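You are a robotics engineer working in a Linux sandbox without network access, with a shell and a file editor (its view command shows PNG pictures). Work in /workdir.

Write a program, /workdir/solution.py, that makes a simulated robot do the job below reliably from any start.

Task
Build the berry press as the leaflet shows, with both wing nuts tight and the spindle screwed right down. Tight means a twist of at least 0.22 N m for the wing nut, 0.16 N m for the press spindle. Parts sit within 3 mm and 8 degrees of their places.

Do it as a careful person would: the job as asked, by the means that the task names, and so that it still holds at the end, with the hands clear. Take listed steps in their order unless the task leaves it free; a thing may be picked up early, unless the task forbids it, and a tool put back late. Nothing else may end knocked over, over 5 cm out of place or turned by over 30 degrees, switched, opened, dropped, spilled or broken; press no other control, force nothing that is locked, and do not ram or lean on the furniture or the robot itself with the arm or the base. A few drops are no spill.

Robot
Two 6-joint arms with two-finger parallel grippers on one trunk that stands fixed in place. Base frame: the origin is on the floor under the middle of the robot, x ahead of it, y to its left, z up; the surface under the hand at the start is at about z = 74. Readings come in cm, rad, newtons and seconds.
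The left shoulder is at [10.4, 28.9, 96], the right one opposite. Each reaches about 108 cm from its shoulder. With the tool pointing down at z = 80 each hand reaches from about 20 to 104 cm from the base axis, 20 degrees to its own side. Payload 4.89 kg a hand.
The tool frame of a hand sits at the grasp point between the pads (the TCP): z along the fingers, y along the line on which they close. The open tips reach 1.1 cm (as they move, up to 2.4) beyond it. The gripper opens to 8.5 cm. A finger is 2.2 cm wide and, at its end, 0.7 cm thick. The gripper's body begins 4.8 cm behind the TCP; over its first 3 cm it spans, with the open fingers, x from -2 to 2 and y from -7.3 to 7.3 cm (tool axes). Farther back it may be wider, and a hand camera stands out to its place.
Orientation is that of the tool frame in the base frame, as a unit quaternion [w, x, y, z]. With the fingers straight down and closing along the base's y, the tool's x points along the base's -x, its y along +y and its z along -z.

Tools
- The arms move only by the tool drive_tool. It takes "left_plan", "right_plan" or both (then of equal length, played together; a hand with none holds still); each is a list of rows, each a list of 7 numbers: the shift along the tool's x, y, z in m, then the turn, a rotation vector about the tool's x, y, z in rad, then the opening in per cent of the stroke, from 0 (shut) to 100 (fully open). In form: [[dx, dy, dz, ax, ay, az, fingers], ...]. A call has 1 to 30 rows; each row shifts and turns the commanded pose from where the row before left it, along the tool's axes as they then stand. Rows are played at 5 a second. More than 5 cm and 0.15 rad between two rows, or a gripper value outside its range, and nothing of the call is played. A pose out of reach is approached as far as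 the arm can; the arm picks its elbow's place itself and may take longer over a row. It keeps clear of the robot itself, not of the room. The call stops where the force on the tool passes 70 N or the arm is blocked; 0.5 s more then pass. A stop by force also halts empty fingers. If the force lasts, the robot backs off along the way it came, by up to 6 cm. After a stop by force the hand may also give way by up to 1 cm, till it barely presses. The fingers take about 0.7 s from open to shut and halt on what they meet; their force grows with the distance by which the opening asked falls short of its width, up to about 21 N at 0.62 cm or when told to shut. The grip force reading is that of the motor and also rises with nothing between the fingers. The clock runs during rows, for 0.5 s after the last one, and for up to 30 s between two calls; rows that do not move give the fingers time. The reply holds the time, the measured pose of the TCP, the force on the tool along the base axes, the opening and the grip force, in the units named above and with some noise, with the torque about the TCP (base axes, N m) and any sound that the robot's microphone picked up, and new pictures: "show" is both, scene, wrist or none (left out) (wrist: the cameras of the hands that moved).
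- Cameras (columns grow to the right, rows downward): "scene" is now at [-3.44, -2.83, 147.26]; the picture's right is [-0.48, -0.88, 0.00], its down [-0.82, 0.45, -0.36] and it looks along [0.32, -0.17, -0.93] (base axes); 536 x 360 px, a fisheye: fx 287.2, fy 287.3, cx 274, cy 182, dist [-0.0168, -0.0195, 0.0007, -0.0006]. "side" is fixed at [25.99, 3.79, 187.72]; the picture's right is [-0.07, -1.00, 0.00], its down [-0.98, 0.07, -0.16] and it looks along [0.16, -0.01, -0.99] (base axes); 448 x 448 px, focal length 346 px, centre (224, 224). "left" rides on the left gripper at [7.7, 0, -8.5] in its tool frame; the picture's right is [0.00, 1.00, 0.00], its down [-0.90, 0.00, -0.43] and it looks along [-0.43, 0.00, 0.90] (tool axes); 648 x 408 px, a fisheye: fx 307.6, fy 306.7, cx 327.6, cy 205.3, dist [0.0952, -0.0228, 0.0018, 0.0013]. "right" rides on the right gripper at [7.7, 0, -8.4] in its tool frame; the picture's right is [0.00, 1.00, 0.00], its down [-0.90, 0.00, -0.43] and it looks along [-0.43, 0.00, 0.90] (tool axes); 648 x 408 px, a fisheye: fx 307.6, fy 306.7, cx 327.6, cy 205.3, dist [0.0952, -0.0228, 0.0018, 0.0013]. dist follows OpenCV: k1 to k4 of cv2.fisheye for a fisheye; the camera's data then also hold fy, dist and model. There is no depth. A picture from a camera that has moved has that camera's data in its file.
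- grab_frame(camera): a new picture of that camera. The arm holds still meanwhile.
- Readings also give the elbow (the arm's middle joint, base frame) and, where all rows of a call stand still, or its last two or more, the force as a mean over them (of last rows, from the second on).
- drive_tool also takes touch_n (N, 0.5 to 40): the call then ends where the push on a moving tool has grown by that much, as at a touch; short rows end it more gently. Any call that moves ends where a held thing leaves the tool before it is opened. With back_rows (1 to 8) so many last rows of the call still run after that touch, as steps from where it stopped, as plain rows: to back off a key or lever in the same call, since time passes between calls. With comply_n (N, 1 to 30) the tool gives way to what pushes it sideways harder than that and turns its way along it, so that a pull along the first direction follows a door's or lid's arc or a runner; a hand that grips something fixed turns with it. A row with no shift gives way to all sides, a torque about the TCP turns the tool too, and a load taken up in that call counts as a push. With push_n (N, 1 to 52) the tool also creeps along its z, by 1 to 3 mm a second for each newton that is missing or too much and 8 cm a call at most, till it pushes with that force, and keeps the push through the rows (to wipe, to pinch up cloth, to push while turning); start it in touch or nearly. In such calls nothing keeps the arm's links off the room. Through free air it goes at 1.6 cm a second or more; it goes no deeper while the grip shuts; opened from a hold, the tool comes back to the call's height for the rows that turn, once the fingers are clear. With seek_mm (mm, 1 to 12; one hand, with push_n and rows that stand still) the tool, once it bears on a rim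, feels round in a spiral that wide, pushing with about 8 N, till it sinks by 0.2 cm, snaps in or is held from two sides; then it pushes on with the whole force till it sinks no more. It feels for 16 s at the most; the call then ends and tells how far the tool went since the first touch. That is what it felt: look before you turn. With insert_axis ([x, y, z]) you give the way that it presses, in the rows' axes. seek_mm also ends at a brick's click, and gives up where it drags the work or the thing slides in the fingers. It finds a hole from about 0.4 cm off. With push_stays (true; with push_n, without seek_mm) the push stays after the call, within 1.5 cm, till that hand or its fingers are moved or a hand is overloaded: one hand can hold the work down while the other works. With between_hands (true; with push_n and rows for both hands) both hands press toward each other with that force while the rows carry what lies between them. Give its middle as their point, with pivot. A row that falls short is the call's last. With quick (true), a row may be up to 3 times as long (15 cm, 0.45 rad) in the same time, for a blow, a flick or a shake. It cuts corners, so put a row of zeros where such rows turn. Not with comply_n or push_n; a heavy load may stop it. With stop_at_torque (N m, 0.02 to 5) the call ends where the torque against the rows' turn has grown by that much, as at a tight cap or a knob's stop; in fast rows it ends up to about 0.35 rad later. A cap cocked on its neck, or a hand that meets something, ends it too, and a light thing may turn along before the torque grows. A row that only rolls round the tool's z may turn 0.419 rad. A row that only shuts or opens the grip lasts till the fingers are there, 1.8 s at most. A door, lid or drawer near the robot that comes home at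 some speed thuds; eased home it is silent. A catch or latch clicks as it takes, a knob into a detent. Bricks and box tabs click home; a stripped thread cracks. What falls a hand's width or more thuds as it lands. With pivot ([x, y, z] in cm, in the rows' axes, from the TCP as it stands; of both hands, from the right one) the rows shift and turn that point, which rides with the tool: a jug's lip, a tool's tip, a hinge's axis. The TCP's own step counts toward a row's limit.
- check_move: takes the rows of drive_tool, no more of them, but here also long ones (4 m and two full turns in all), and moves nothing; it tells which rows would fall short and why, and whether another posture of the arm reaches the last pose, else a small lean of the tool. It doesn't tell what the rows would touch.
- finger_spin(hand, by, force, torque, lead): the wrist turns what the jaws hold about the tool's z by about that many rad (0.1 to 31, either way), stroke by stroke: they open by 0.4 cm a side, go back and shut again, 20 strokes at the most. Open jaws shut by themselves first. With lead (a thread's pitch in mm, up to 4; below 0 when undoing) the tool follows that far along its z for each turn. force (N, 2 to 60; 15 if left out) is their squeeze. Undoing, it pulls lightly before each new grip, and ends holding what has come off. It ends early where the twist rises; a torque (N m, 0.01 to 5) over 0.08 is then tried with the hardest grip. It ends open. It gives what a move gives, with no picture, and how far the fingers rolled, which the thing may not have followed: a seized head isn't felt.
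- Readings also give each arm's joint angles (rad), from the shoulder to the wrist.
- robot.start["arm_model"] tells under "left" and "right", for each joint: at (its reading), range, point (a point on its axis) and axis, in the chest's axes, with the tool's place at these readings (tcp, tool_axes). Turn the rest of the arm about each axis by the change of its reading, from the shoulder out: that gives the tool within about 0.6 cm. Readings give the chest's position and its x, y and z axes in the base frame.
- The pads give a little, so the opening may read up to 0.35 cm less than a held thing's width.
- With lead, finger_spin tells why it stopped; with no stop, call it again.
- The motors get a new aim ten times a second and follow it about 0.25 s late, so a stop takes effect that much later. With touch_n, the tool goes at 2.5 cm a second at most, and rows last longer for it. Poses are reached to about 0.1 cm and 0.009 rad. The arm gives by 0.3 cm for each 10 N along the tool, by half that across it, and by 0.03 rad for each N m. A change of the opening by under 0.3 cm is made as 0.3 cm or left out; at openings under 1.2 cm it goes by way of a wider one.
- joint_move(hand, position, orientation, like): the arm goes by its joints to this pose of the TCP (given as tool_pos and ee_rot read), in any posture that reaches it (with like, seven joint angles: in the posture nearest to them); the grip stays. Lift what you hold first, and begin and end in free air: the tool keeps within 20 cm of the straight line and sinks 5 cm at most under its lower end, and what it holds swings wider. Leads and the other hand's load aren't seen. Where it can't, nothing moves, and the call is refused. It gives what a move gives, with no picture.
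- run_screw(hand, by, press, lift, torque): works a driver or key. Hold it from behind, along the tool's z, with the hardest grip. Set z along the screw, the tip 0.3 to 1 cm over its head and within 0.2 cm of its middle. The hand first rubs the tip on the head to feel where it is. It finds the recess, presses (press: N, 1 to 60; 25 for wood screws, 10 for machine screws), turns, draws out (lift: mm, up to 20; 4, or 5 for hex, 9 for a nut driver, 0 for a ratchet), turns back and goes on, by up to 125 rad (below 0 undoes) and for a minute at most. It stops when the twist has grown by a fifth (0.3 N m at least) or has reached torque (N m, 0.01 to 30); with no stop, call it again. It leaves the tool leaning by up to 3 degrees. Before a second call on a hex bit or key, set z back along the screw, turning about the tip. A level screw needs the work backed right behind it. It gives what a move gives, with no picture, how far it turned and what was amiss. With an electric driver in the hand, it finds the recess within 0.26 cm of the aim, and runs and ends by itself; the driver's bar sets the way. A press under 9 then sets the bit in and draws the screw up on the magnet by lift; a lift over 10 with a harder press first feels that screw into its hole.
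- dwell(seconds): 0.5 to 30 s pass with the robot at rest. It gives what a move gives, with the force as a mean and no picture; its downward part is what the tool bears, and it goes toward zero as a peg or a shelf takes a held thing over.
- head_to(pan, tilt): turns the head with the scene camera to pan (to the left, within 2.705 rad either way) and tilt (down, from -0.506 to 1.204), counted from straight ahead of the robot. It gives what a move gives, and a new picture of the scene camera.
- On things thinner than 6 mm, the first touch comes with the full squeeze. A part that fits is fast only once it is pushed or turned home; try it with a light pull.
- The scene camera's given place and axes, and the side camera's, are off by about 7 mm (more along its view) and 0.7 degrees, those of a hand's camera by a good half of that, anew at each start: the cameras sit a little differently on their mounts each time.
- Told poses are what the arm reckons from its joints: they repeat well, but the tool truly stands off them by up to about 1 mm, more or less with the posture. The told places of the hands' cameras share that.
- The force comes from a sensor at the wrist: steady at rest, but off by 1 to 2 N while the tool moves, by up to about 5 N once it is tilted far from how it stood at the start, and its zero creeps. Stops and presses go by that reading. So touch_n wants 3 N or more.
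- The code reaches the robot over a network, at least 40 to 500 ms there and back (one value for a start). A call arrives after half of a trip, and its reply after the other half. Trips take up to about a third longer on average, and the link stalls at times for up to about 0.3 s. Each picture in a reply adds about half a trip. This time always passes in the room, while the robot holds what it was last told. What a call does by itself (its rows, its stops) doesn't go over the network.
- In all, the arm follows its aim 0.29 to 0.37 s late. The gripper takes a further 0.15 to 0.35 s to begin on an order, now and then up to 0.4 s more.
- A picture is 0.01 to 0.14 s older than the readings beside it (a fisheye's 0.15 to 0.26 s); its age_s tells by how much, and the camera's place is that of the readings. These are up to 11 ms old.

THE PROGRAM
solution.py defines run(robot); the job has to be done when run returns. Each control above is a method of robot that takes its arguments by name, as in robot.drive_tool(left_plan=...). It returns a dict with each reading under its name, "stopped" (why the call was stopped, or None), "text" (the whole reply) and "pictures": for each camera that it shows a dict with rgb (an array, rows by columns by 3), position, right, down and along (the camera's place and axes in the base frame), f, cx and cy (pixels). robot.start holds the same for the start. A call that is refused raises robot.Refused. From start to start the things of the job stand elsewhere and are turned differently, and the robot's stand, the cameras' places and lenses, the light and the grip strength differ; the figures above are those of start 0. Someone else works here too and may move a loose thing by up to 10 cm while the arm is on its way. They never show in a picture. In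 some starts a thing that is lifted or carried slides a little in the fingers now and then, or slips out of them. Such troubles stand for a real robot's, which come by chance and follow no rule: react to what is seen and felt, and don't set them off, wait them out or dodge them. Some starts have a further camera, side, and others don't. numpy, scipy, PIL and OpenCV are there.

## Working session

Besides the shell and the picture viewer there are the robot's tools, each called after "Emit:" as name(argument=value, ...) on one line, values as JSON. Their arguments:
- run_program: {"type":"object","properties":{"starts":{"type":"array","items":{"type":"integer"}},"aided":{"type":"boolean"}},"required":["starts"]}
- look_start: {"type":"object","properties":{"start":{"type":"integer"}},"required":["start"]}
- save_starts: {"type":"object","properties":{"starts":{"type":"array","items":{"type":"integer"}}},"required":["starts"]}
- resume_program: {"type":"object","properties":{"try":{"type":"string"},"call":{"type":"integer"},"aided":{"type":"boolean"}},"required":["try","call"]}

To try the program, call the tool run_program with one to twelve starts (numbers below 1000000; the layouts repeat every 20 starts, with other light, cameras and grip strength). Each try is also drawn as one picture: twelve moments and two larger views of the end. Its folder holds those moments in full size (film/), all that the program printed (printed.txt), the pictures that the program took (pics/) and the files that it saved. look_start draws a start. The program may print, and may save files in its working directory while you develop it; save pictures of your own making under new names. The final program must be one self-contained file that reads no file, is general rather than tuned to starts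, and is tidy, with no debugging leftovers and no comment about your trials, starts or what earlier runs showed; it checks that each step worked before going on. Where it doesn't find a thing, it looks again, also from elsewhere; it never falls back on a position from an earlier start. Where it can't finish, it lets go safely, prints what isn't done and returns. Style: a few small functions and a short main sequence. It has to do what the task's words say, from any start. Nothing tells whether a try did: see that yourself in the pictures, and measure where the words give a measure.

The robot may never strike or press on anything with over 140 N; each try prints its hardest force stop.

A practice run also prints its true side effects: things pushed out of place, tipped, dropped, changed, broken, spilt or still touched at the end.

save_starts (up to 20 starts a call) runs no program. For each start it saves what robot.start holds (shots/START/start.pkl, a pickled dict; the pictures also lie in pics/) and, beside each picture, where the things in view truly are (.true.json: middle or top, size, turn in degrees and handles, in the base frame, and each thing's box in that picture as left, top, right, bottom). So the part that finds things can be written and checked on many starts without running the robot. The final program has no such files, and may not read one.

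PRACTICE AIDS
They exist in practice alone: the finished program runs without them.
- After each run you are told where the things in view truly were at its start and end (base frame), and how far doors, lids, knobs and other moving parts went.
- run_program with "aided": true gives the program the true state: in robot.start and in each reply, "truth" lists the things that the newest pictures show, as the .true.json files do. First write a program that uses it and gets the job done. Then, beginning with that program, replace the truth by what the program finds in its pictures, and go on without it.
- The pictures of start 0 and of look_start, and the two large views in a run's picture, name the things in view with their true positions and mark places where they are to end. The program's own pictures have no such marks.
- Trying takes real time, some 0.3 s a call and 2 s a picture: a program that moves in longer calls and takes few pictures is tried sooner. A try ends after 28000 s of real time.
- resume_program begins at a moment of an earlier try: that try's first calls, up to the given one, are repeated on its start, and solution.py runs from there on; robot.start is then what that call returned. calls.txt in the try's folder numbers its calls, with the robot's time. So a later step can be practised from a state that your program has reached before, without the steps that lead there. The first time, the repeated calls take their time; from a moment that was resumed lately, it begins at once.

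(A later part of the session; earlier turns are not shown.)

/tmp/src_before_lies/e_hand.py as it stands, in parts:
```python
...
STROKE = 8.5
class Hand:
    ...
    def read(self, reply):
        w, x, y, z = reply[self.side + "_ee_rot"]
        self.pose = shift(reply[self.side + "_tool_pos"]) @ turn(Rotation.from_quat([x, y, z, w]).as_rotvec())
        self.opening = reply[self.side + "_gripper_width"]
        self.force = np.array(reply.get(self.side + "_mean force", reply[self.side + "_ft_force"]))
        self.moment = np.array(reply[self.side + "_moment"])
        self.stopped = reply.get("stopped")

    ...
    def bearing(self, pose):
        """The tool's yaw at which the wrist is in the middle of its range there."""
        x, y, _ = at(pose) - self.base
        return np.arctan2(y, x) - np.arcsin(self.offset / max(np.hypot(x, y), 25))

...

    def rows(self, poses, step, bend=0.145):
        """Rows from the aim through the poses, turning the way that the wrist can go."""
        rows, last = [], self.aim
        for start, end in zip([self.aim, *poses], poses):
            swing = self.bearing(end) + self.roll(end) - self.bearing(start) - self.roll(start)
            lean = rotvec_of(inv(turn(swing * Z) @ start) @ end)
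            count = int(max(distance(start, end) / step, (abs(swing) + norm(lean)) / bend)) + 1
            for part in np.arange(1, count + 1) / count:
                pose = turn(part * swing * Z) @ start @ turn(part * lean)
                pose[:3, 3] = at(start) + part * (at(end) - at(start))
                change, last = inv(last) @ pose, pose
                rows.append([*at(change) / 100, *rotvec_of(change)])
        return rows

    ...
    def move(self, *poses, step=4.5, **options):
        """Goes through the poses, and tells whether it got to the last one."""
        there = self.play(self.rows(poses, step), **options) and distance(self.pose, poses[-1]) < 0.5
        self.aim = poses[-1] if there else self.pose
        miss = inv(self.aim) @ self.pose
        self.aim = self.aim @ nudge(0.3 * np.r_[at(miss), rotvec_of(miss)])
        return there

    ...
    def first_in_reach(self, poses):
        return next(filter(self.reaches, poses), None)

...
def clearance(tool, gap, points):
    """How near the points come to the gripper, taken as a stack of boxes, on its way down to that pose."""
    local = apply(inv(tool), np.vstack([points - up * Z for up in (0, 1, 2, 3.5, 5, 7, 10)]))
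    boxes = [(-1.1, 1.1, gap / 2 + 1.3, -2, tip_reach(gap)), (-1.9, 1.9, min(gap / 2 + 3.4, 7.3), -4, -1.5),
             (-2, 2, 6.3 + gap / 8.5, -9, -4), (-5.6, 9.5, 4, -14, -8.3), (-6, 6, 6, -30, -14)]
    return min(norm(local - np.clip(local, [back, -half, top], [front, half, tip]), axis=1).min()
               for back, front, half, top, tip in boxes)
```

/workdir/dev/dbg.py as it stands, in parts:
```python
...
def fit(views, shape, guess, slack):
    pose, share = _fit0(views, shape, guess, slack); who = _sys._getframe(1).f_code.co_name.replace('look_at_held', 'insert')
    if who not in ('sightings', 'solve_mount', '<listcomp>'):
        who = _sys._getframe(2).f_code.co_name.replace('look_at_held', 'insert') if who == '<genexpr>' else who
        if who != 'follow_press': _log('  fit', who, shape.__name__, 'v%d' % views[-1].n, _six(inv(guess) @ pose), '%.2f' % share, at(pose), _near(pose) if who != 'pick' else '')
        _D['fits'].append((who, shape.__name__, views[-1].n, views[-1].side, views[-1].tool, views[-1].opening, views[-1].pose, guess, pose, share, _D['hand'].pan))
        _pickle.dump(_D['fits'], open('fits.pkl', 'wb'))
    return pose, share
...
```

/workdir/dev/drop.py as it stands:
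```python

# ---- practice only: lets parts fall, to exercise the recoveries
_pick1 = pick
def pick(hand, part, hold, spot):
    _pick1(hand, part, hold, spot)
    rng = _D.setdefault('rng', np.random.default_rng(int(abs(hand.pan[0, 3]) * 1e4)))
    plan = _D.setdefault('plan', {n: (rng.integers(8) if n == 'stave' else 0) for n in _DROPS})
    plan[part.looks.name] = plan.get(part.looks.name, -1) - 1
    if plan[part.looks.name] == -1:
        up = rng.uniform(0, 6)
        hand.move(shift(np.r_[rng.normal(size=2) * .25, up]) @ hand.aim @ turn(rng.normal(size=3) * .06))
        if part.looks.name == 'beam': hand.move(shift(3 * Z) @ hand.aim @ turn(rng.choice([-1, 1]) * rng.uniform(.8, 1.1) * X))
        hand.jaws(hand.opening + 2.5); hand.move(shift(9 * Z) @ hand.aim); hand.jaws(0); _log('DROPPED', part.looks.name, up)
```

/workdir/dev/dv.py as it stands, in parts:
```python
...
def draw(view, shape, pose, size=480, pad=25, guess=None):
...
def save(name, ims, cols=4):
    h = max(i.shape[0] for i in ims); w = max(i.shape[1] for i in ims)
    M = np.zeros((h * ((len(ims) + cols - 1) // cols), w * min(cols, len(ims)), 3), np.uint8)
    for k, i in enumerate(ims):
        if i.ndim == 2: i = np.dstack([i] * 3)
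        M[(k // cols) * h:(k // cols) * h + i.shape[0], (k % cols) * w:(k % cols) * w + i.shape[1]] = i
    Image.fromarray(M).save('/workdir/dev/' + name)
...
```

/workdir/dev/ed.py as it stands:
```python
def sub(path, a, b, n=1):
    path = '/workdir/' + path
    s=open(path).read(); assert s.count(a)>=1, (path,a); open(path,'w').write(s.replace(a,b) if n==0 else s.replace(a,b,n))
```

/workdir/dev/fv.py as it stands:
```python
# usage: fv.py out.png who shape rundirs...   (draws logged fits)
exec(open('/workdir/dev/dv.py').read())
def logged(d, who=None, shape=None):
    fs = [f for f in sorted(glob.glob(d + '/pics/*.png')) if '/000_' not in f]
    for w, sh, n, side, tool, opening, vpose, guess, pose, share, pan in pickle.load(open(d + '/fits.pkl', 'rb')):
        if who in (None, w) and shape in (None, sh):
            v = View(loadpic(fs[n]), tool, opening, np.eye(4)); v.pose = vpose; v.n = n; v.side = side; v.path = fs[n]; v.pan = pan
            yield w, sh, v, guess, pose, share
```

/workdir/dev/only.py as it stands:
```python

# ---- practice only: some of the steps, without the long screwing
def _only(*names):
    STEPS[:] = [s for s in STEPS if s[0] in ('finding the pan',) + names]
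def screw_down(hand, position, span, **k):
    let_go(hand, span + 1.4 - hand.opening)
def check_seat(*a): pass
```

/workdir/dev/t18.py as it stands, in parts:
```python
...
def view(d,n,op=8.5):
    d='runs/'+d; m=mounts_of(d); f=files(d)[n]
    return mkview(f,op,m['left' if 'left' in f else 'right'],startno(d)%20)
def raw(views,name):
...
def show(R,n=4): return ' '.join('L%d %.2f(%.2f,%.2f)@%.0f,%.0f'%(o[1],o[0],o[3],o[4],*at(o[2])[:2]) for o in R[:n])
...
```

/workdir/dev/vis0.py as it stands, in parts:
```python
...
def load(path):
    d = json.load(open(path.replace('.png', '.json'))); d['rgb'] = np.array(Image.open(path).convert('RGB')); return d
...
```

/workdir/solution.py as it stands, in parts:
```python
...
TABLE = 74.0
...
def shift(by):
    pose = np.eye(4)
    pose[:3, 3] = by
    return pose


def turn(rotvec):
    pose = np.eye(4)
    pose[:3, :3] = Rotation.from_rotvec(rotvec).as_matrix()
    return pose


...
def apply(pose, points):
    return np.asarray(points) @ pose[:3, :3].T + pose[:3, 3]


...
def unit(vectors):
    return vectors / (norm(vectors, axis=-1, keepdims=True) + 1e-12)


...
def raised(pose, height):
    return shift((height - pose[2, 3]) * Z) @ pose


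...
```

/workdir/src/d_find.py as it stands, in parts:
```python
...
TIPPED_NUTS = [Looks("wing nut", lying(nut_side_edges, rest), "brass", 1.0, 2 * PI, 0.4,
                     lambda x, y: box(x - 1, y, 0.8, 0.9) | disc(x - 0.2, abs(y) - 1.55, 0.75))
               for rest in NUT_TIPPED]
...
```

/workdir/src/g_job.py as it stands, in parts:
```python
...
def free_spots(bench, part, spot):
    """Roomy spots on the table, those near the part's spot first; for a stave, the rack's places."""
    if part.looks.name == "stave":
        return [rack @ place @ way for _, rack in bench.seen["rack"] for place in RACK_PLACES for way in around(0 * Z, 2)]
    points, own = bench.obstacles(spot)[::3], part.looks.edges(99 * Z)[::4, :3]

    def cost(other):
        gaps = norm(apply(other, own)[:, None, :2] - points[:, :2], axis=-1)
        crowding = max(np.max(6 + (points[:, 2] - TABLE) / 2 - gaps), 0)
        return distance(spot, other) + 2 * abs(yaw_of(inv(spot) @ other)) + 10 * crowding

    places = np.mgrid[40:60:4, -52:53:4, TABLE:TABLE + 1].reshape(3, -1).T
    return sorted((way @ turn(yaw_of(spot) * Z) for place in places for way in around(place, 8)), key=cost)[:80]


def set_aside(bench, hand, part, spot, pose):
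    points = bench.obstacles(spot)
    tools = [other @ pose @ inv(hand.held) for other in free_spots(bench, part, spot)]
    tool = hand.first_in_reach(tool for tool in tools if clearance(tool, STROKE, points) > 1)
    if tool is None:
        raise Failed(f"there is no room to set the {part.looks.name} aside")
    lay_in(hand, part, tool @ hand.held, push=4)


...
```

```bash
cd /workdir && for s in 60 62 63 85; do echo "== $s"; sed -n '/DROPPED beam/,$p' runs/026_start$s/log.txt | grep -v -E 'sightings #[0-9]+ (rack|block|plate|hoop|wing nut|spindle)|fit insert|check:' | cut -c1-170 | head -32; done
```

```text
== 60
 153.7 DROPPED beam 5.614471008317843
 157.8 look_at_held FAILED the beam slipped out #78
 157.8 insert FAILED the beam slipped out #78
 176.3 sightings #88 beam v32 [[14.0, 22.2, -2.2, 89.1], [13.0, 46.6, 32.4, 105.4]]
 201.0 sightings #92 beam v33 [[14.0, 22.2, -2.1, 88.8]]
 209.6   fit pick <lambda> v34 [-0.03 -0.06 -0.02  0.    0.    0.09] 0.98 [22.3  -2.17 74.03] 
 215.2 pick #98 ('beam', 'right', 2.99, 10.0)
 222.1 look_at_held #103 beam [ 0.42  0.09 -0.21 -0.01  0.22  0.47]
 226.7    #105 ['the right forearm leant on something, up to 73 N', 'hardest press of base, trunk or arm so far: 71 N', 'stops so far: 1', 'stopped in row 14 (right hand)
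 226.7 went_in #105 beam True [-0.07  0.92 -0.44  0.27  0.22  0.03] F [ 0.6  1.8 -1.6]
 227.9    #106 ['hardest press of base, trunk or arm so far: 71 N', 'stops so far: 1']
 229.4    #107 ['hardest press of base, trunk or arm so far: 71 N', 'stops so far: 1']
 229.4 set_aside #107 
 234.0    #108 ['hardest press of base, trunk or arm so far: 71 N', 'stops so far: 1']
 237.0    #109 ['hardest press of base, trunk or arm so far: 71 N', 'stops so far: 1']
 239.5    #111 ['hardest press of base, trunk or arm so far: 71 N', 'stops so far: 1']
 241.8    #113 ['hardest press of base, trunk or arm so far: 71 N', 'stops so far: 1']
 244.7    #114 ['hardest press of base, trunk or arm so far: 71 N', 'stops so far: 1']
 247.4    #116 ['hardest press of base, trunk or arm so far: 71 N', 'stops so far: 1']
 247.4 sightings #117 beam v40 [[6.0, 57.3, -49.8, 31.9], [14.0, 47.8, 29.8, 105.5]]
 267.6    #119 ['hardest press of base, trunk or arm so far: 71 N', 'stops so far: 1']
 268.5    #120 ['hardest press of base, trunk or arm so far: 71 N', 'stops so far: 1']
 268.5 sightings #121 beam v41 [[14.0, 57.2, -49.8, 31.9]]
 275.7    #123 ['hardest press of base, trunk or arm so far: 71 N', 'stops so far: 1']
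 275.7   fit pick <lambda> v42 [-0.04 -0.05  0.04  0.    0.    0.07] 0.94 [ 57.21 -49.85  74.05] 
 278.5    #125 ['hardest press of base, trunk or arm so far: 71 N', 'stops so far: 1']
 280.5    #126 ['hardest press of base, trunk or arm so far: 71 N', 'stops so far: 1']
 282.1    #127 ['hardest press of base, trunk or arm so far: 71 N', 'stops so far: 1']
 282.1 pick #127 ('beam', 'right', 2.99, 10.0)
 286.4    #129 ['hardest press of base, trunk or arm so far: 71 N', 'stops so far: 1']
 287.7    #131 ['hardest press of base, trunk or arm so far: 71 N', 'stops so far: 1']
 287.7 look_at_held #132 beam [ 0.17  0.07 -0.11 -0.    0.28  0.58]
== 62
 165.9 DROPPED beam 3.587007440900596
 170.9 look_at_held FAILED the beam slipped out #78
 170.9 insert FAILED the beam slipped out #78
 190.4 sightings #88 beam v32 [[12.0, 40.4, 26.6, 82.4], [14.0, 20.0, -0.2, 95.1]]
 217.5 sightings #93 beam v33 []
 234.6 sightings #102 beam v37 [[12.0, 90.7, 24.1, 90.4], [12.0, 40.4, 27.2, 82.1], [12.0, 90.7, 19.9, 90.4], [6.0, 19.7, 0.0, 95.1], [14.0, 91.1, 11.7, 90.1], [14.0, 47.
 260.4 sightings #107 beam v38 []
 277.9 sightings #116 beam v42 [[14.0, 19.7, -0.1, 95.2], [12.0, 40.2, 24.8, 82.2], [12.0, 90.7, 34.7, 90.2], [13.0, 47.3, 25.7, 82.1]]
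 301.4 sightings #120 beam v43 [[14.0, 19.8, -0.1, 95.1]]
 309.7 choose_grasp FAILED there is no room to grip the beam #129
 325.3 sightings #138 beam v47 [[13.0, 40.7, 28.0, 82.2]]
 350.7 sightings #143 beam v48 []
 368.5 sightings #152 beam v52 [[14.0, 19.8, -0.0, 95.1], [13.0, 40.8, 27.1, 82.1]]
 392.5 sightings #156 beam v53 [[14.0, 19.8, -0.1, 95.1]]
 400.4 choose_grasp FAILED there is no room to grip the beam #165
 415.9 sightings #174 beam v57 [[14.0, 19.8, 0.1, 95.0], [6.0, 40.9, 26.6, 82.4]]
 441.3 sightings #179 beam v58 [[14.0, 19.9, -0.1, 95.4]]
 448.6 choose_grasp FAILED there is no room to grip the beam #188
 465.2 sightings #197 beam v62 [[12.0, 40.5, 28.1, 82.2], [14.0, 20.0, -0.2, 95.0], [12.0, 90.7, 18.1, 90.2]]
 488.5 sightings #202 beam v63 []
 488.5 mount FAILED there is no beam to be seen and taken #202
 496.0 end
== 63
 154.1 DROPPED beam 3.729568600310529
 160.5 look_at_held FAILED the beam slipped out #78
 160.5 insert FAILED the beam slipped out #78
 178.7 sightings #88 beam v32 []
 211.8 sightings #98 beam v36 [[14.0, 51.9, 23.8, 103.6]]
 234.1 sightings #103 beam v37 []
 249.6 sightings #112 beam v41 [[12.0, 50.9, 24.2, 103.7]]
 274.9 sightings #117 beam v42 []
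 291.0 sightings #126 beam v46 [[14.0, 52.4, 21.5, 103.8]]
 313.9 sightings #131 beam v47 []
 330.0 sightings #140 beam v51 [[12.0, 50.8, 23.8, 103.9]]
 353.3 sightings #145 beam v52 []
 369.1 sightings #154 beam v56 [[13.0, 51.7, 21.9, 105.7]]
 392.1 sightings #159 beam v57 []
 408.0 sightings #168 beam v61 []
 408.0 mount FAILED there is no beam to be seen and taken #168
 428.2 end
== 85
 174.5 DROPPED beam 0.7485332562267306
 180.3 look_at_held FAILED the beam slipped out #78
 180.3 insert FAILED the beam slipped out #78
 201.4 sightings #88 beam v32 [[6.0, 25.6, -2.6, 89.0], [14.0, 50.9, 23.9, 64.0], [13.0, 56.5, 21.1, 63.5]]
 225.8 sightings #92 beam v33 [[6.0, 25.7, -2.5, 89.1]]
 234.2   fit pick beam_edges v34 [-0.03 -0.04  0.06  0.    0.    0.05] 0.93 [25.73 -2.58 74.12] 
 241.3    #98 ['stopped in row 4 (right hand): the held thing left the tool; the commanded pose is now the measured one']
 241.3 pick #98 ('beam', 'right', 0.0, 0.0)
 247.1 look_at_held FAILED the beam slipped out #103
 247.1 insert FAILED the beam slipped out #103
 267.4 sightings #113 beam v40 [[6.0, 26.0, -2.7, 88.8], [14.0, 51.2, 23.5, 63.7]]
 292.1 sightings #117 beam v41 [[6.0, 25.9, -2.8, 88.8]]
 300.3   fit pick beam_edges v42 [-0.05 -0.02  0.04  0.    0.    0.07] 0.97 [25.92 -2.81 74.1 ] 
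 307.9 pick #123 ('beam', 'right', 2.99, 0.0)
 313.9 look_at_held #128 beam [-0.02 -0.13  0.01 -0.19 -0.33  0.11]
 320.6 went_in #130 beam True [-0.03  0.05  0.08 -0.05 -0.13  0.  ] F [-0.3 -0.1 -0.1]
 342.5   fit pick nut_edges v46 [ 0.01  0.04 -0.    0.    0.    0.72] 0.90 [ 36.23 -25.68  73.95] 
 349.8 pick #142 ('wing nut', 'right', 4.35, 0.0)
 356.3 DROPPED wing nut 3.357284145561696
 363.3 look_at_held FAILED the wing nut slipped out #151
 363.3 insert FAILED the wing nut slipped out #151
 381.3   fit pick nut_edges v50 [ 0.04  0.04  0.    0.    0.   -0.29] 0.78 [ 34.77 -35.01  73.97] 
 388.7 pick #161 ('wing nut', 'right', 4.35, 0.0)
 395.2 look_at_held #166 wing nut [ 0.02 -0.05  0.09  0.17 -0.21 -0.29]
 404.8    force [-0.69  0.23 -0.13]
 407.3    force [-0.47  0.38 -0.16]
 409.9    force [-0.8   0.68 -0.24]
 412.5    force [-1.09  0.92 -0.4 ]
 415.0    force [-0.93  0.91 -0.68]
 417.6    force [-0.75  0.78 -0.79]
 417.6 thread_caught #181 False [  -0.05   -0.08    0.83   -0.54   -0.65 -135.48]
 424.1 look_at_held #185 wing nut [ 0.    0.03  0.02 -1.06 -0.22  0.04]
```

```bash
cd /workdir && grep -l "hardest press" runs/*/log.txt; grep -h -m2 "leant" runs/*/log.txt | cut -c1-250; python - <<'E'
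import pickle,numpy as np
st=pickle.load(open('shots/0/start.pkl','rb'))
m=st['arm_model']['right']
for k,v in m.items(): print(k,np.round(v,2).tolist() if not isinstance(v,str) else v)
E
sed -n '/DROPPED beam/,$p' runs/026_start60/log.txt | grep -v -E "sightings #[0-9]+ (rack|block|plate|hoop|wing nut|spindle)|fit insert|check:|\['hardest" | cut -c1-220 | sed -n 14,40p
```

```text
runs/026_start60/log.txt
 226.7    #105 ['the right forearm leant on something, up to 73 N', 'hardest press of base, trunk or arm so far: 71 N', 'stops so far: 1', 'stopped in row 14 (right hand): the arm was blocked (forearm on something outside); the commanded pose is now 
 292.3    #134 ['the right forearm leant on something, up to 78 N', 'hardest press of base, trunk or arm so far: 77 N', 'stops so far: 2', 'stopped in row 10 (right hand): the arm was blocked (forearm on something outside); the commanded pose is now 
at [0.36, 0.26, 0.0, 1.66, 1.92, 1.57, 0.36]
range [[-2.97, 2.97], [-1.66, 1.95], [0.0, 0.0], [0.03, 2.86], [-1.15, 4.76], [-2.97, 2.97], [-3.05, 3.05]]
point [[6.0, -42.0, 0.0], [1.13, -29.09, 0.0], [1.13, -29.09, 0.0], [15.89, -37.53, 41.1], [50.41, -24.52, 27.84], [45.93, -12.63, 27.84], [55.29, -9.11, 17.84]]
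axis [[0.0, 0.0, 1.0], [-0.35, 0.94, 0.0], [0.0, 0.0, 0.0], [-0.35, 0.94, 0.0], [0.35, -0.94, 0.0], [-0.94, -0.35, -0.0], [0.0, -0.0, -1.0]]
 275.7   fit pick <lambda> v42 [-0.04 -0.05  0.04  0.    0.    0.07] 0.94 [ 57.21 -49.85  74.05] 
 282.1 pick #127 ('beam', 'right', 2.99, 10.0)
 287.7 look_at_held #132 beam [ 0.17  0.07 -0.11 -0.    0.28  0.58]
 292.3    #134 ['the right forearm leant on something, up to 78 N', 'hardest press of base, trunk or arm so far: 77 N', 'stops so far: 2', 'stopped in row 10 (right hand): the arm was blocked (forearm on something outsid
 292.3 went_in #134 beam True [-0.12  3.28 -1.23  0.05  0.15  0.64] F [ 0.8  1.2 -1.8]
 295.3 set_aside #136 
 312.9 sightings #146 beam v48 [[13.0, 58.2, -52.4, 24.8], [14.0, 47.9, 29.8, 105.2]]
 333.3 sightings #150 beam v49 [[13.0, 57.8, -52.6, 24.9]]
 340.7   fit pick <lambda> v50 [ 0.27 -0.04  0.06  0.    0.    0.29] 0.50 [ 58.02 -52.57  73.94] 
 346.6 pick #156 ('beam', 'right', 1.8, 10.0)
 351.9 look_at_held #161 beam [ 0.16 -0.04 -0.03 -0.2   0.37 -1.03]
 357.5 went_in #163 beam True [-0.02  0.17 -0.06 -0.02 -0.25 -0.43] F [-1.6 -0.5  0.5]
 360.4 set_aside #165 
 378.2 sightings #175 beam v56 [[6.0, 56.4, -52.9, 26.0], [12.0, 46.4, 32.3, 105.4]]
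 397.7 sightings #179 beam v57 [[6.0, 56.4, -52.9, 26.0]]
 404.6   fit pick beam_edges v58 [-0.03 -0.09 -0.02  0.    0.    0.15] 0.93 [ 56.45 -52.98  74.05] 
 411.2 pick #185 ('beam', 'right', 2.99, 0.0)
 413.0    #187 ['heard: thud', 'hardest press of base, trunk or arm so far: 77 N', 'stops so far: 2', 'stopped in row 5 (right hand): the held thing left the tool; the commanded pose is now the measured one']
 413.0 insert FAILED the right hand was stopped or lost its load on the way #187
 429.4 sightings #197 beam v62 [[6.0, 57.1, -53.7, 27.2]]
 449.3 sightings #201 beam v63 [[14.0, 57.1, -53.7, 27.3]]
 456.1   fit pick <lambda> v64 [-0.06 -0.08  0.04  0.    0.    0.06] 0.96 [ 57.03 -53.77  74.03] 
 462.4 pick #207 ('beam', 'right', 2.99, 10.0)
 468.1 look_at_held #212 beam [ 0.18  0.03 -0.12 -0.04  0.65  0.42]
 473.7    #214 ['the right forearm leant on something, up to 77 N', 'hardest press of base, trunk or arm so far: 77 N', 'stops so far: 3', 'stopped in row 15 (right hand): the arm was blocked (forearm on something outsid
 473.7 went_in #214 beam True [-0.2   2.3  -0.1  -0.46  0.13  0.45] F [ 0.7  1.9 -1.4]
 476.6 set_aside #216 Traceback (most recent call last):
  File "<stdin>", line 4, in <module>
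    return _wrapfunc(a, 'round', decimals=decimals, out=out)
    return _wrapit(obj, method, *args, **kwds)
    result = getattr(arr, method)(*args, **kwds)
numpy._core._exceptions._UFuncOutputCastingError: Cannot cast ufunc 'multiply' output from dtype('float64') to dtype('bool') with casting rule 'same_kind'
```

View /workdir/runs/026_start60/film.png

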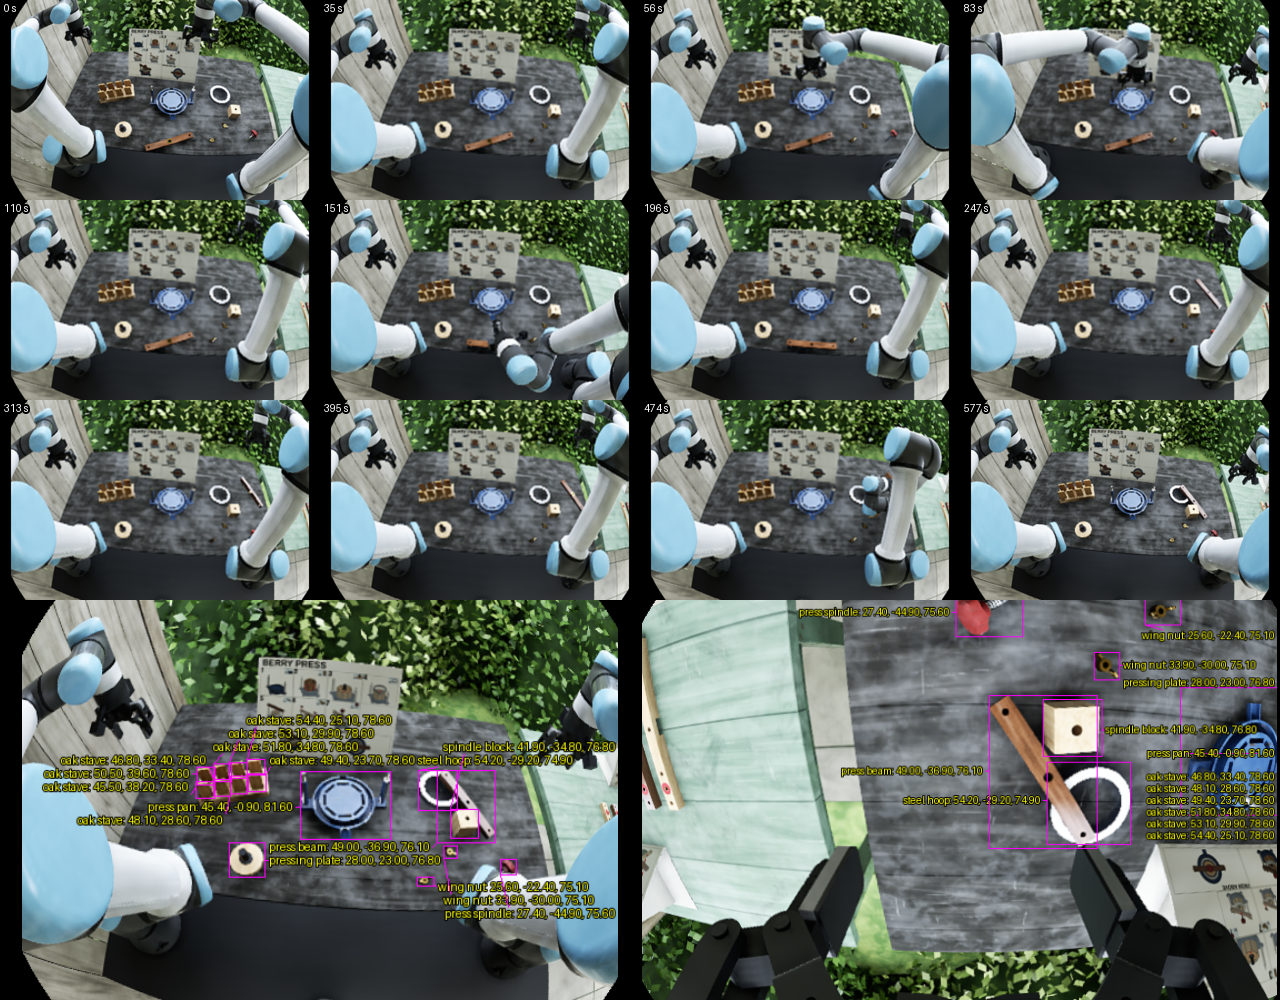

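```bash
cd /workdir && python - <<'E'
exec(open('dev/ed.py').read())
sub('src/e_hand.py','''    def rows(self, poses''','''    def wrist(self, pose):
        """Where the forearm ends when the tool has that pose."""
        across = turn(self.bearing(pose) * Z)[:3, 1]
        return apply(pose, -24.2 * Z) + 10 * unit(np.cross(across, pose[:3, 2]))

    def rows(self, poses''')
sub('src/g_job.py','''    tool = hand.first_in_reach(tool for tool in tools if clearance(tool, STROKE, points) > 1)
''','''    tool = hand.first_in_reach(tool for tool in tools
                               if hand.wrist(tool)[2] > TABLE + 18 and clearance(tool, STROKE, points) > 1)
''')
sub('src/g_job.py','key=cost)[:80]','key=cost)[:160]')
sub('dev/drop.py','''        if part.looks.name == 'beam': hand.move(shift(3 * Z) @ hand.aim @ turn(rng.choice([-1, 1]) * rng.uniform(.8, 1.1) * X))
''','''        if part.looks.name == 'beam': hand.move(raised(hand.aim, 78 + up / 2) @ turn(np.sign(hand.aim[0, 1]) * rng.uniform(.9, 1.15) * X))
        if part.looks.name == 'wing nut': hand.move(shift(5 * Z) @ hand.aim @ turn(.7 * Y))
''')
E
(cat src/*.py dev/dbg.py dev/drop.py dev/only.py; echo "_DROPS = ['beam','wing nut']; _only('beam','first wing nut','second wing nut')") > solution.py
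```

```text
(no output)
```

Emit:
run_program(starts=[66,84,85,93,98])

```text
start 66: the program ran to its end; ended at 461 s after 214 calls; force stops 1, the hardest at 103 N; side effects: none; picture: runs/027_start66/film.png
truly, at the start (base frame, cm): press pan middle [59.1, -7.2, 81.6], turned -4.0 degrees; pressing plate middle [52.1, 13.8, 76.8], turned 116.0 degrees; oak stave middle [68.3, 28.3, 78.6], turned -103.0 degrees; oak stave middle [67.2, 23.5, 78.6], turned -103.0 degrees; oak stave middle [66.1, 18.6, 78.6], turned -103.0 degrees; oak stave middle [65.1, 13.7, 78.6], turned -103.0 degrees; oak stave middle [73.4, 27.2, 78.6], turned -103.0 degrees; oak stave middle [72.3, 22.3, 78.6], turned -103.0 degrees; oak stave middle [71.2, 17.4, 78.6], turned -103.0 degrees; oak stave middle [70.1, 12.6, 78.6], turned -103.0 degrees; steel hoop middle [58.2, -29.8, 74.9], turned -65.0 degrees; press beam middle [39.5, -5.7, 75.1], turned -92.0 degrees; wing nut middle [44.1, -26.3, 75.1], turned 99.0 degrees; wing nut middle [38.6, -28.4, 75.1], turned 158.0 degrees; press spindle middle [42.6, -42.8, 75.6], turned 60.0 degrees; stave rack middle [69.2, 20.5, 75.2], turned -103.0 degrees
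truly, at the end (base frame, cm): press pan middle [59.1, -7.2, 81.6], turned -4.0 degrees; pressing plate middle [52.1, 13.8, 76.8], turned 116.0 degrees; oak stave middle [68.3, 28.3, 78.6], turned -103.0 degrees; oak stave middle [67.2, 23.5, 78.6], turned -103.0 degrees; oak stave middle [66.1, 18.6, 78.6], turned -103.0 degrees; oak stave middle [65.1, 13.7, 78.6], turned -103.0 degrees; oak stave middle [73.4, 27.2, 78.6], turned -103.0 degrees; oak stave middle [72.3, 22.3, 78.6], turned -103.0 degrees; oak stave middle [71.2, 17.4, 78.6], turned -103.0 degrees; oak stave middle [70.1, 12.6, 78.6], turned -103.0 degrees; steel hoop middle [58.2, -29.8, 74.9], turned -65.0 degrees; press beam middle [59.2, -5.9, 87.3], turned 177.0 degrees; wing nut middle [48.8, -5.2, 89.8], turned 160.0 degrees; wing nut middle [69.6, -6.6, 89.8], turned -29.0 degrees; press spindle middle [42.6, -42.8, 75.6], turned 60.0 degrees; spindle block middle [57.0, -46.0, 76.8], turned -90.0 degrees
Trying again: the beam slipped out.
Trying again: the wing nut slipped out.
Trying again: the wing nut slipped out.
The press is built.

start 84: the program ran to its end; ended at 543 s after 229 calls; force stops 0; side effects: none; picture: runs/027_start84/film.png
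truly, at the start (base frame, cm): press pan middle [57.4, -4.5, 81.6], turned -178.0 degrees; pressing plate middle [43.0, 23.1, 76.8], turned 48.0 degrees; oak stave middle [62.3, 29.9, 78.6], turned -93.0 degrees; oak stave middle [62.0, 24.9, 78.6], turned -93.0 degrees; oak stave middle [61.7, 19.9, 78.6], turned -93.0 degrees; oak stave middle [61.4, 14.9, 78.6], turned -93.0 degrees; oak stave middle [67.5, 29.6, 78.6], turned -93.0 degrees; oak stave middle [67.2, 24.6, 78.6], turned -93.0 degrees; oak stave middle [66.9, 19.6, 78.6], turned -93.0 degrees; oak stave middle [66.6, 14.6, 78.6], turned -93.0 degrees; steel hoop middle [60.9, -28.9, 74.9], turned 155.0 degrees; press beam middle [34.2, 1.8, 75.1], turned 80.0 degrees; wing nut middle [37.5, -23.1, 75.1], turned 96.0 degrees; wing nut middle [39.6, -35.9, 75.1], turned 12.0 degrees; press spindle middle [67.0, -56.2, 75.6], turned -71.0 degrees; stave rack middle [64.5, 22.2, 75.2], turned -93.0 degrees
truly, at the end (base frame, cm): press pan middle [57.4, -4.5, 81.6], turned -178.0 degrees; pressing plate middle [43.0, 23.1, 76.8], turned 48.0 degrees; oak stave middle [62.3, 29.9, 78.6], turned -93.0 degrees; oak stave middle [62.0, 24.9, 78.6], turned -93.0 degrees; oak stave middle [61.7, 19.9, 78.6], turned -93.0 degrees; oak stave middle [61.4, 14.9, 78.6], turned -93.0 degrees; oak stave middle [67.5, 29.6, 78.6], turned -93.0 degrees; oak stave middle [67.2, 24.6, 78.6], turned -93.0 degrees; oak stave middle [66.9, 19.6, 78.6], turned -93.0 degrees; oak stave middle [66.6, 14.6, 78.6], turned -93.0 degrees; steel hoop middle [60.9, -28.9, 74.9], turned 155.0 degrees; press beam middle [57.4, -5.8, 87.3], turned -178.0 degrees; wing nut middle [47.0, -6.1, 89.8], turned 159.0 degrees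; wing nut middle [67.8, -5.4, 89.8], turned -29.0 degrees; press spindle middle [67.0, -56.2, 75.6], turned -71.0 degrees; spindle block middle [52.0, -46.0, 76.8], turned -90.0 degrees
Trying again: the beam slipped out.
Trying again: the wing nut slipped out.
The press is built.

start 85: the program ran to its end; ended at 755 s after 259 calls; force stops 0; side effects: bp nut1 on the floor; picture: runs/027_start85/film.png
truly, at the start (base frame, cm): press pan middle [51.9, -8.4, 81.6], turned -103.0 degrees; pressing plate middle [32.7, 19.8, 76.8], turned 97.0 degrees; oak stave middle [53.7, 29.1, 78.6], turned -116.0 degrees; oak stave middle [51.5, 24.6, 78.6], turned -116.0 degrees; oak stave middle [49.3, 20.1, 78.6], turned -116.0 degrees; oak stave middle [47.1, 15.6, 78.6], turned -116.0 degrees; oak stave middle [58.4, 26.8, 78.6], turned -116.0 degrees; oak stave middle [56.2, 22.3, 78.6], turned -116.0 degrees; oak stave middle [54.0, 17.8, 78.6], turned -116.0 degrees; oak stave middle [51.7, 13.3, 78.6], turned -116.0 degrees; steel hoop middle [55.4, -32.5, 74.9], turned -26.0 degrees; press beam middle [28.6, -1.7, 75.1], turned -83.0 degrees; wing nut middle [36.2, -25.7, 75.1], turned -170.0 degrees; wing nut middle [34.7, -35.0, 75.1], turned 155.0 degrees; press spindle middle [55.7, -49.3, 75.6], turned 60.0 degrees; press leaflet middle [81.4, -6.3, 87.3], turned -88.0 degrees
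truly, at the end (base frame, cm): press pan middle [51.9, -8.4, 81.6], turned -103.0 degrees; pressing plate middle [32.7, 19.8, 76.8], turned 97.0 degrees; oak stave middle [53.7, 29.1, 78.6], turned -116.0 degrees; oak stave middle [51.5, 24.6, 78.6], turned -116.0 degrees; oak stave middle [49.3, 20.1, 78.6], turned -116.0 degrees; oak stave middle [47.1, 15.6, 78.6], turned -116.0 degrees; oak stave middle [58.4, 26.8, 78.6], turned -116.0 degrees; oak stave middle [56.2, 22.3, 78.6], turned -116.0 degrees; oak stave middle [54.0, 17.8, 78.6], turned -116.0 degrees; oak stave middle [51.7, 13.3, 78.6], turned -116.0 degrees; steel hoop middle [55.4, -32.5, 74.9], turned -26.0 degrees; press beam middle [53.1, -8.7, 87.3], turned -103.0 degrees; wing nut middle [55.4, 1.4, 89.8], turned 162.0 degrees; wing nut middle [-140.4, -41.2, 0.9], turned -103.0 degrees; press spindle middle [55.7, -49.3, 75.6], turned 60.0 degrees; spindle block middle [47.0, -46.0, 76.8], turned -90.0 degrees
Trying again: the beam slipped out.
Trying again: the wing nut slipped out.
Stopped at 'second wing nut': there is no wing nut to be seen and taken. Not done: second wing nut

start 93: the program ran to its end; ended at 551 s after 247 calls; force stops 0; side effects: none; picture: runs/027_start93/film.png
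truly, at the start (base frame, cm): press pan middle [56.7, -7.6, 81.6], turned -5.0 degrees; pressing plate middle [37.1, 9.7, 76.8], turned 104.0 degrees; oak stave middle [59.5, 28.0, 78.6], turned -115.0 degrees; oak stave middle [57.4, 23.4, 78.6], turned -115.0 degrees; oak stave middle [55.3, 18.9, 78.6], turned -115.0 degrees; oak stave middle [53.2, 14.4, 78.6], turned -115.0 degrees; oak stave middle [64.2, 25.8, 78.6], turned -115.0 degrees; oak stave middle [62.1, 21.3, 78.6], turned -115.0 degrees; oak stave middle [60.0, 16.7, 78.6], turned -115.0 degrees; oak stave middle [57.9, 12.2, 78.6], turned -115.0 degrees; steel hoop middle [50.2, -30.3, 74.9], turned -178.0 degrees; press beam middle [36.4, -9.9, 75.1], turned 71.0 degrees; wing nut middle [37.8, -35.8, 75.1], turned 40.0 degrees; wing nut middle [41.1, -46.1, 75.1], turned 145.0 degrees; press spindle middle [52.9, -48.0, 75.8], turned 144.0 degrees; stave rack middle [58.7, 20.1, 75.2], turned -115.0 degrees
truly, at the end (base frame, cm): press pan middle [56.7, -7.6, 81.6], turned -5.0 degrees; pressing plate middle [37.1, 9.7, 76.8], turned 104.0 degrees; oak stave middle [59.5, 28.0, 78.6], turned -115.0 degrees; oak stave middle [57.4, 23.4, 78.6], turned -115.0 degrees; oak stave middle [55.3, 18.9, 78.6], turned -115.0 degrees; oak stave middle [53.2, 14.4, 78.6], turned -115.0 degrees; oak stave middle [64.2, 25.8, 78.6], turned -115.0 degrees; oak stave middle [62.1, 21.3, 78.6], turned -115.0 degrees; oak stave middle [60.0, 16.7, 78.6], turned -115.0 degrees; oak stave middle [57.9, 12.2, 78.6], turned -115.0 degrees; steel hoop middle [50.2, -30.3, 74.9], turned -178.0 degrees; press beam middle [56.8, -6.4, 87.3], turned -5.0 degrees; wing nut middle [46.4, -5.5, 89.8], turned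 -20.0 degrees; wing nut middle [67.2, -7.2, 89.8], turned 152.0 degrees; press spindle middle [52.9, -48.0, 75.8], turned 144.0 degrees; spindle block middle [57.8, -47.0, 76.8], turned -94.0 degrees
Trying again: the beam slipped out.
Trying again: the right hand was stopped or lost its load on the way.
Trying again: the wing nut slipped out.
The press is built.

start 98: the program ran to its end; ended at 460 s after 214 calls; force stops 0; side effects: none; picture: runs/027_start98/film.png
truly, at the start (base frame, cm): press pan middle [56.7, -7.2, 81.6], turned -97.0 degrees; pressing plate middle [44.5, 24.9, 76.8], turned -116.0 degrees; oak stave middle [63.2, 29.0, 78.6], turned -88.0 degrees; oak stave middle [63.3, 24.0, 78.6], turned -88.0 degrees; oak stave middle [63.5, 19.0, 78.6], turned -88.0 degrees; oak stave middle [63.6, 14.0, 78.6], turned -88.0 degrees; oak stave middle [68.4, 29.2, 78.6], turned -88.0 degrees; oak stave middle [68.5, 24.2, 78.6], turned -88.0 degrees; oak stave middle [68.7, 19.2, 78.6], turned -88.0 degrees; oak stave middle [68.8, 14.2, 78.6], turned -88.0 degrees; steel hoop middle [52.9, -30.9, 74.9], turned 105.0 degrees; press beam middle [38.9, -4.7, 75.1], turned 102.0 degrees; wing nut middle [44.3, -44.6, 75.1], turned 150.0 degrees; wing nut middle [35.0, -28.3, 75.1], turned 174.0 degrees; press spindle middle [35.0, -48.0, 75.6], turned -118.0 degrees; stave rack middle [66.0, 21.6, 75.2], turned -88.0 degrees
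truly, at the end (base frame, cm): press pan middle [56.7, -7.2, 81.6], turned -97.0 degrees; pressing plate middle [44.5, 24.9, 76.8], turned -116.0 degrees; oak stave middle [63.2, 29.0, 78.6], turned -88.0 degrees; oak stave middle [63.3, 24.0, 78.6], turned -88.0 degrees; oak stave middle [63.5, 19.0, 78.6], turned -88.0 degrees; oak stave middle [63.6, 14.0, 78.6], turned -88.0 degrees; oak stave middle [68.4, 29.2, 78.6], turned -88.0 degrees; oak stave middle [68.5, 24.2, 78.6], turned -88.0 degrees; oak stave middle [68.7, 19.2, 78.6], turned -88.0 degrees; oak stave middle [68.8, 14.2, 78.6], turned -88.0 degrees; steel hoop middle [52.9, -30.9, 74.9], turned 105.0 degrees; press beam middle [57.9, -7.2, 87.3], turned 83.0 degrees; wing nut middle [56.7, -17.7, 89.8], turned 145.0 degrees; wing nut middle [59.2, 3.0, 89.8], turned -18.0 degrees; press spindle middle [35.0, -48.0, 75.6], turned -118.0 degrees; spindle block middle [52.0, -46.0, 76.8], turned -90.0 degrees
Trying again: the beam slipped out.
Trying again: the wing nut slipped out.
The press is built.
```

```bash
cd /workdir && for s in 66 84 93 98; do echo "== $s"; sed -n '/DROPPED beam/,$p' runs/027_start$s/log.txt | grep -E 'DROPPED|pick|aside|FAILED|leant|stopped in.*force|thread|went_in' | cut -c1-130 | head -32; done; grep -n "103\|force on" runs/027_start66/log.txt | head -5 | cut -c1-200
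```

```text
== 66
 166.6 DROPPED beam 5.631520681659504
 172.9 look_at_held FAILED the beam slipped out #78
 172.9 insert FAILED the beam slipped out #78
 227.4   fit pick beam_edges v34 [-0.07  0.04 -0.01  0.    0.    0.  ] 0.97 [37.62 -6.49 74.14] 
 233.3 pick #98 ('beam', 'right', 2.99, 0.0)
 245.2 went_in #105 beam True [-0.    0.04  0.1   0.04 -0.73 -0.01] F [ 0.1 -0.3  1.5]
 261.8   fit pick nut_edges v38 [-0.    0.07  0.02  0.    0.    0.54] 0.92 [ 44.1  -26.3   73.97] 
 268.5 pick #117 ('wing nut', 'right', 4.37, 0.0)
 276.3 DROPPED wing nut 5.862786579725397
 280.7 look_at_held FAILED the wing nut slipped out #127
 280.7 insert FAILED the wing nut slipped out #127
 301.6   fit pick <lambda> v42 [ 0.01 -0.14 -0.02  0.    0.    1.31] 0.36 [ 38.64 -26.95  73.93] 
 307.9 pick #137 ('wing nut', 'right', 4.23, 14.8)
 320.9 look_at_held FAILED the wing nut slipped out #148
 320.9 insert FAILED the wing nut slipped out #148
 320.9 set_aside FAILED the wing nut slipped out #148
 373.8   fit pick nut_edges v52 [ 0.01  0.09  0.    0.    0.   -0.36] 0.88 [ 55.11 -53.92  73.99] 
 380.5 pick #168 ('wing nut', 'right', 4.37, 0.0)
 401.3 thread_caught #183 True [  -0.11    0.03    0.01    0.08   -2.83 -136.35]
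 426.4   fit pick nut_edges v56 [ 0.07 -0.01 -0.01  0.    0.   -1.23] 0.82 [ 37.66 -28.35  73.99] 
 433.0 pick #195 ('wing nut', 'right', 4.37, 0.0)
 451.7 thread_caught #210 True [   0.06    0.03    0.12    2.81   -2.09 -135.21]
== 84
 179.8 DROPPED beam 5.686079286058556
 187.5 look_at_held FAILED the beam slipped out #79
 187.5 insert FAILED the beam slipped out #79
 241.6   fit pick beam_edges v34 [-0.02 -0.02 -0.02  0.    0.    0.  ] 0.77 [31.24  2.85 74.1 ] 
 248.7 pick #99 ('beam', 'left', 3.0, 0.0)
 261.6 went_in #106 beam True [-0.    0.02  0.14  0.21 -0.39 -0.14] F [-0.5 -1.4  0. ]
 286.7   fit pick nut_edges v38 [ 0.04 -0.03 -0.    0.    0.    0.45] 0.92 [ 37.4  -23.14  73.95] 
 293.5 pick #119 ('wing nut', 'right', 4.35, 0.0)
 301.3 DROPPED wing nut 0.46800471446106595
 306.4 look_at_held FAILED the wing nut slipped out #129
 306.4 insert FAILED the wing nut slipped out #129
 324.4   fit pick nut_edges v42 [-0.   -0.03 -0.01  0.    0.   -1.17] 0.82 [ 39.48 -35.85  73.96] 
 331.3 pick #139 ('wing nut', 'right', 4.35, 0.0)
 354.9 thread_caught #156 True [   0.06    0.04    0.08   -0.21   -1.46 -140.74]
 430.3   fit pick <lambda> v51 [-0.03  0.08  0.    0.    0.    0.86] 0.44 [ 29.93 -25.56  73.98] 
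 437.2 pick #182 ('wing nut', 'right', 4.2, 14.8)
 452.4 went_in #190 wing nut True [ 0.01 -0.07  0.06 -0.08 -0.08  0.19] F [-0.8  0.5 -2.9]
 455.5 set_aside #192 
 509.3   fit pick nut_edges v59 [ 0.04 -0.08 -0.    0.    0.   -1.09] 0.96 [ 40.26 -24.02  73.98] 
 516.3 pick #212 ('wing nut', 'right', 4.35, 0.0)
 533.4 thread_caught #225 True [   0.03    0.02    0.1     2.89   -2.71 -131.99]
== 93
 163.6 DROPPED beam 2.7552717043307826
 169.6 look_at_held FAILED the beam slipped out #78
 169.6 insert FAILED the beam slipped out #78
 222.8   fit pick beam_edges v34 [ 0.05 -0.02 -0.05  0.    0.    0.06] 0.91 [34.85 -9.37 73.91] 
 228.4 pick #98 ('beam', 'right', 2.99, 0.0)
 229.8 insert FAILED the right hand was stopped or lost its load on the way #100
 282.4   fit pick beam_edges v40 [ 0.04 -0.06 -0.03  0.    0.    0.08] 0.90 [ 36.71 -10.55  73.95] 
 288.3 pick #120 ('beam', 'right', 2.99, 0.0)
 299.4 went_in #127 beam True [-0.07  0.03  0.12  0.09 -0.64 -0.17] F [-0.7  0.1  1.3]
 320.7   fit pick nut_edges v44 [ 0.07 -0.02 -0.02  0.    0.    0.21] 0.88 [ 41.19 -46.19  73.95] 
 327.0 pick #139 ('wing nut', 'right', 4.35, 0.0)
 334.3 DROPPED wing nut 3.497710667247774
 338.9 look_at_held FAILED the wing nut slipped out #149
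 338.9 insert FAILED the wing nut slipped out #149
 355.9   fit pick nut_edges v48 [-0.02  0.04 -0.01  0.    0.   -0.06] 0.88 [ 37.85 -35.83  73.92] 
 362.4 pick #159 ('wing nut', 'right', 4.35, 0.0)
 380.7 thread_caught #174 True [  -0.14   -0.08    0.05   -1.07   -1.84 -135.03]
 447.1   fit pick <lambda> v57 [-0.04 -0.    0.01  0.    0.    0.79] 0.45 [ 44.95 -51.95  74.04] 
 453.6 pick #200 ('wing nut', 'right', 4.2, 14.8)
 467.0 went_in #208 wing nut True [-0.01  0.09 -0.19  0.19 -0.06  0.11] F [ 0.8 -2.6  1.8]
 469.9 set_aside #210 
 517.5   fit pick nut_edges v65 [-0.   -0.02 -0.01  0.    0.    0.08] 0.86 [ 40.12 -52.26  73.96] 
 523.7 pick #230 ('wing nut', 'right', 4.35, 0.0)
 541.7 thread_caught #243 True [   0.08   -0.02   -0.03    8.28    0.54 -136.17]
== 98
 167.5 DROPPED beam 3.719892454758631
 172.8 look_at_held FAILED the beam slipped out #78
 172.8 insert FAILED the beam slipped out #78
 227.6   fit pick beam_edges v34 [-0.06 -0.02 -0.02  0.    0.    0.03] 0.94 [36.22 -5.61 74.11] 
 234.1 pick #98 ('beam', 'right', 2.99, 0.0)
 244.2 went_in #105 beam True [ 0.03 -0.02  0.08 -0.13 -0.43  0.14] F [-0.2 -0.7  1.5]
 266.1   fit pick nut_edges v38 [0.08 0.02 0.01 0.   0.   0.26] 0.90 [ 44.29 -44.62  73.97] 
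 272.1 pick #117 ('wing nut', 'right', 1.87, 10.0)
 279.4 DROPPED wing nut 5.507143268458215
 284.1 look_at_held FAILED the wing nut slipped out #127
 284.1 insert FAILED the wing nut slipped out #127
 284.1 set_aside FAILED the wing nut slipped out #127
 304.9   fit pick nut_edges v42 [ 0.07  0.03 -0.01  0.    0.   -0.08] 0.80 [ 35.06 -28.26  73.96] 
 311.3 pick #137 ('wing nut', 'right', 4.37, 0.0)
 332.8 thread_caught #154 True [  -0.05   -0.02   -0.02   -1.88   -1.   -140.78]
 351.9   fit pick nut_edges v46 [ 0.08  0.02 -0.    0.    0.   -0.64] 0.90 [ 42.64 -43.86  73.96] 
 357.7 pick #166 ('wing nut', 'right', 1.87, 10.6)
 366.7 went_in #173 wing nut True [ 0.03 -0.   -0.2   0.13  0.06  0.24] F [-0.8 -0.3  1.7]
 369.7 set_aside #175 
 424.8   fit pick nut_edges v54 [-0.06  0.   -0.01  0.    0.    0.78] 0.88 [ 39.98 -24.02  73.98] 
 431.3 pick #195 ('wing nut', 'right', 4.37, 0.0)
 450.6 thread_caught #210 True [  -0.      0.     -0.02    0.47   -1.54 -138.46]
22: 162.2    #70 ['stops so far: 1, the hardest at 103 N', 'stopped in row 9 (right hand): the force on the tool passed its limit at 103 N (the readings are from after th']
23: 163.5    #71 ['stops so far: 1, the hardest at 103 N']
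24: 164.9    #72 ['stops so far: 1, the hardest at 103 N']
25: 166.6    #73 ['stops so far: 1, the hardest at 103 N']
27: 171.6    #75 ['stops so far: 1, the hardest at 103 N']
```

```bash
cd /workdir && cat > dev/t21.py <<'E'
exec(open('/workdir/dev/t18.py').read())
ims=[]
for d,n in (('027_start66',42),('027_start84',51),('027_start93',57)):
    for w,sh,v,guess,pose,share in logged('runs/'+d,'pick'):
        if v.n==n:
            R=[(fit([v],L.edges,guess,[.2,.2,.05,0,0,.1]),L) for L in TIPPED_NUTS]
            print(d,[round(r[0][1],2) for r in R]); (p,s),L=max(R,key=lambda r:r[0][1])
            p2,s2=fit([v],L.edges,p,[.1,.1,.1,.1,.1,.1]); print(six(inv(p)@p2),s2)
            v2=view(d,n-1); print(show(raw([v2],'wing nut')))
            ims+=[draw(v,L.edges,p,420),draw(v2,L.edges,fit([v2],L.edges,p,[.2,.2,.05,0,0,.1])[0],420,10)]
save('o.png',ims[::2]+ims[1::2],3)
E
python dev/t21.py
```

```text
027_start66 [np.float64(0.42), np.float64(0.38), np.float64(0.5)]
[-0.06 -0.03 -0.03 -1.55  8.71 -1.03] 0.4375
L10 1.53(0.73,0.84)@39,-27 L7 1.48(0.72,0.82)@38,-29 L9 1.20(0.73,0.66)@38,-27 L11 1.06(0.73,0.58)@38,-27
027_start84 [np.float64(0.36), np.float64(0.36), np.float64(0.45)]
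[ 0.05 -0.01 -0.05 -3.15 -1.85 -1.74] 0.421875
L10 1.73(0.90,0.77)@30,-26 L9 1.59(0.90,0.70)@30,-26 L11 1.52(0.90,0.67)@30,-25 L7 0.73(0.70,0.42)@29,-26
027_start93 [np.float64(0.38), np.float64(0.45), np.float64(0.43)]
[ 0.01 -0.02  0.01 -2.23 -1.09 -1.21] 0.47619047619047616
L10 1.80(0.93,0.78)@45,-52 L9 1.60(0.93,0.69)@45,-52 L11 1.23(0.93,0.53)@45,-52 L7 0.61(0.68,0.36)@46,-51
```

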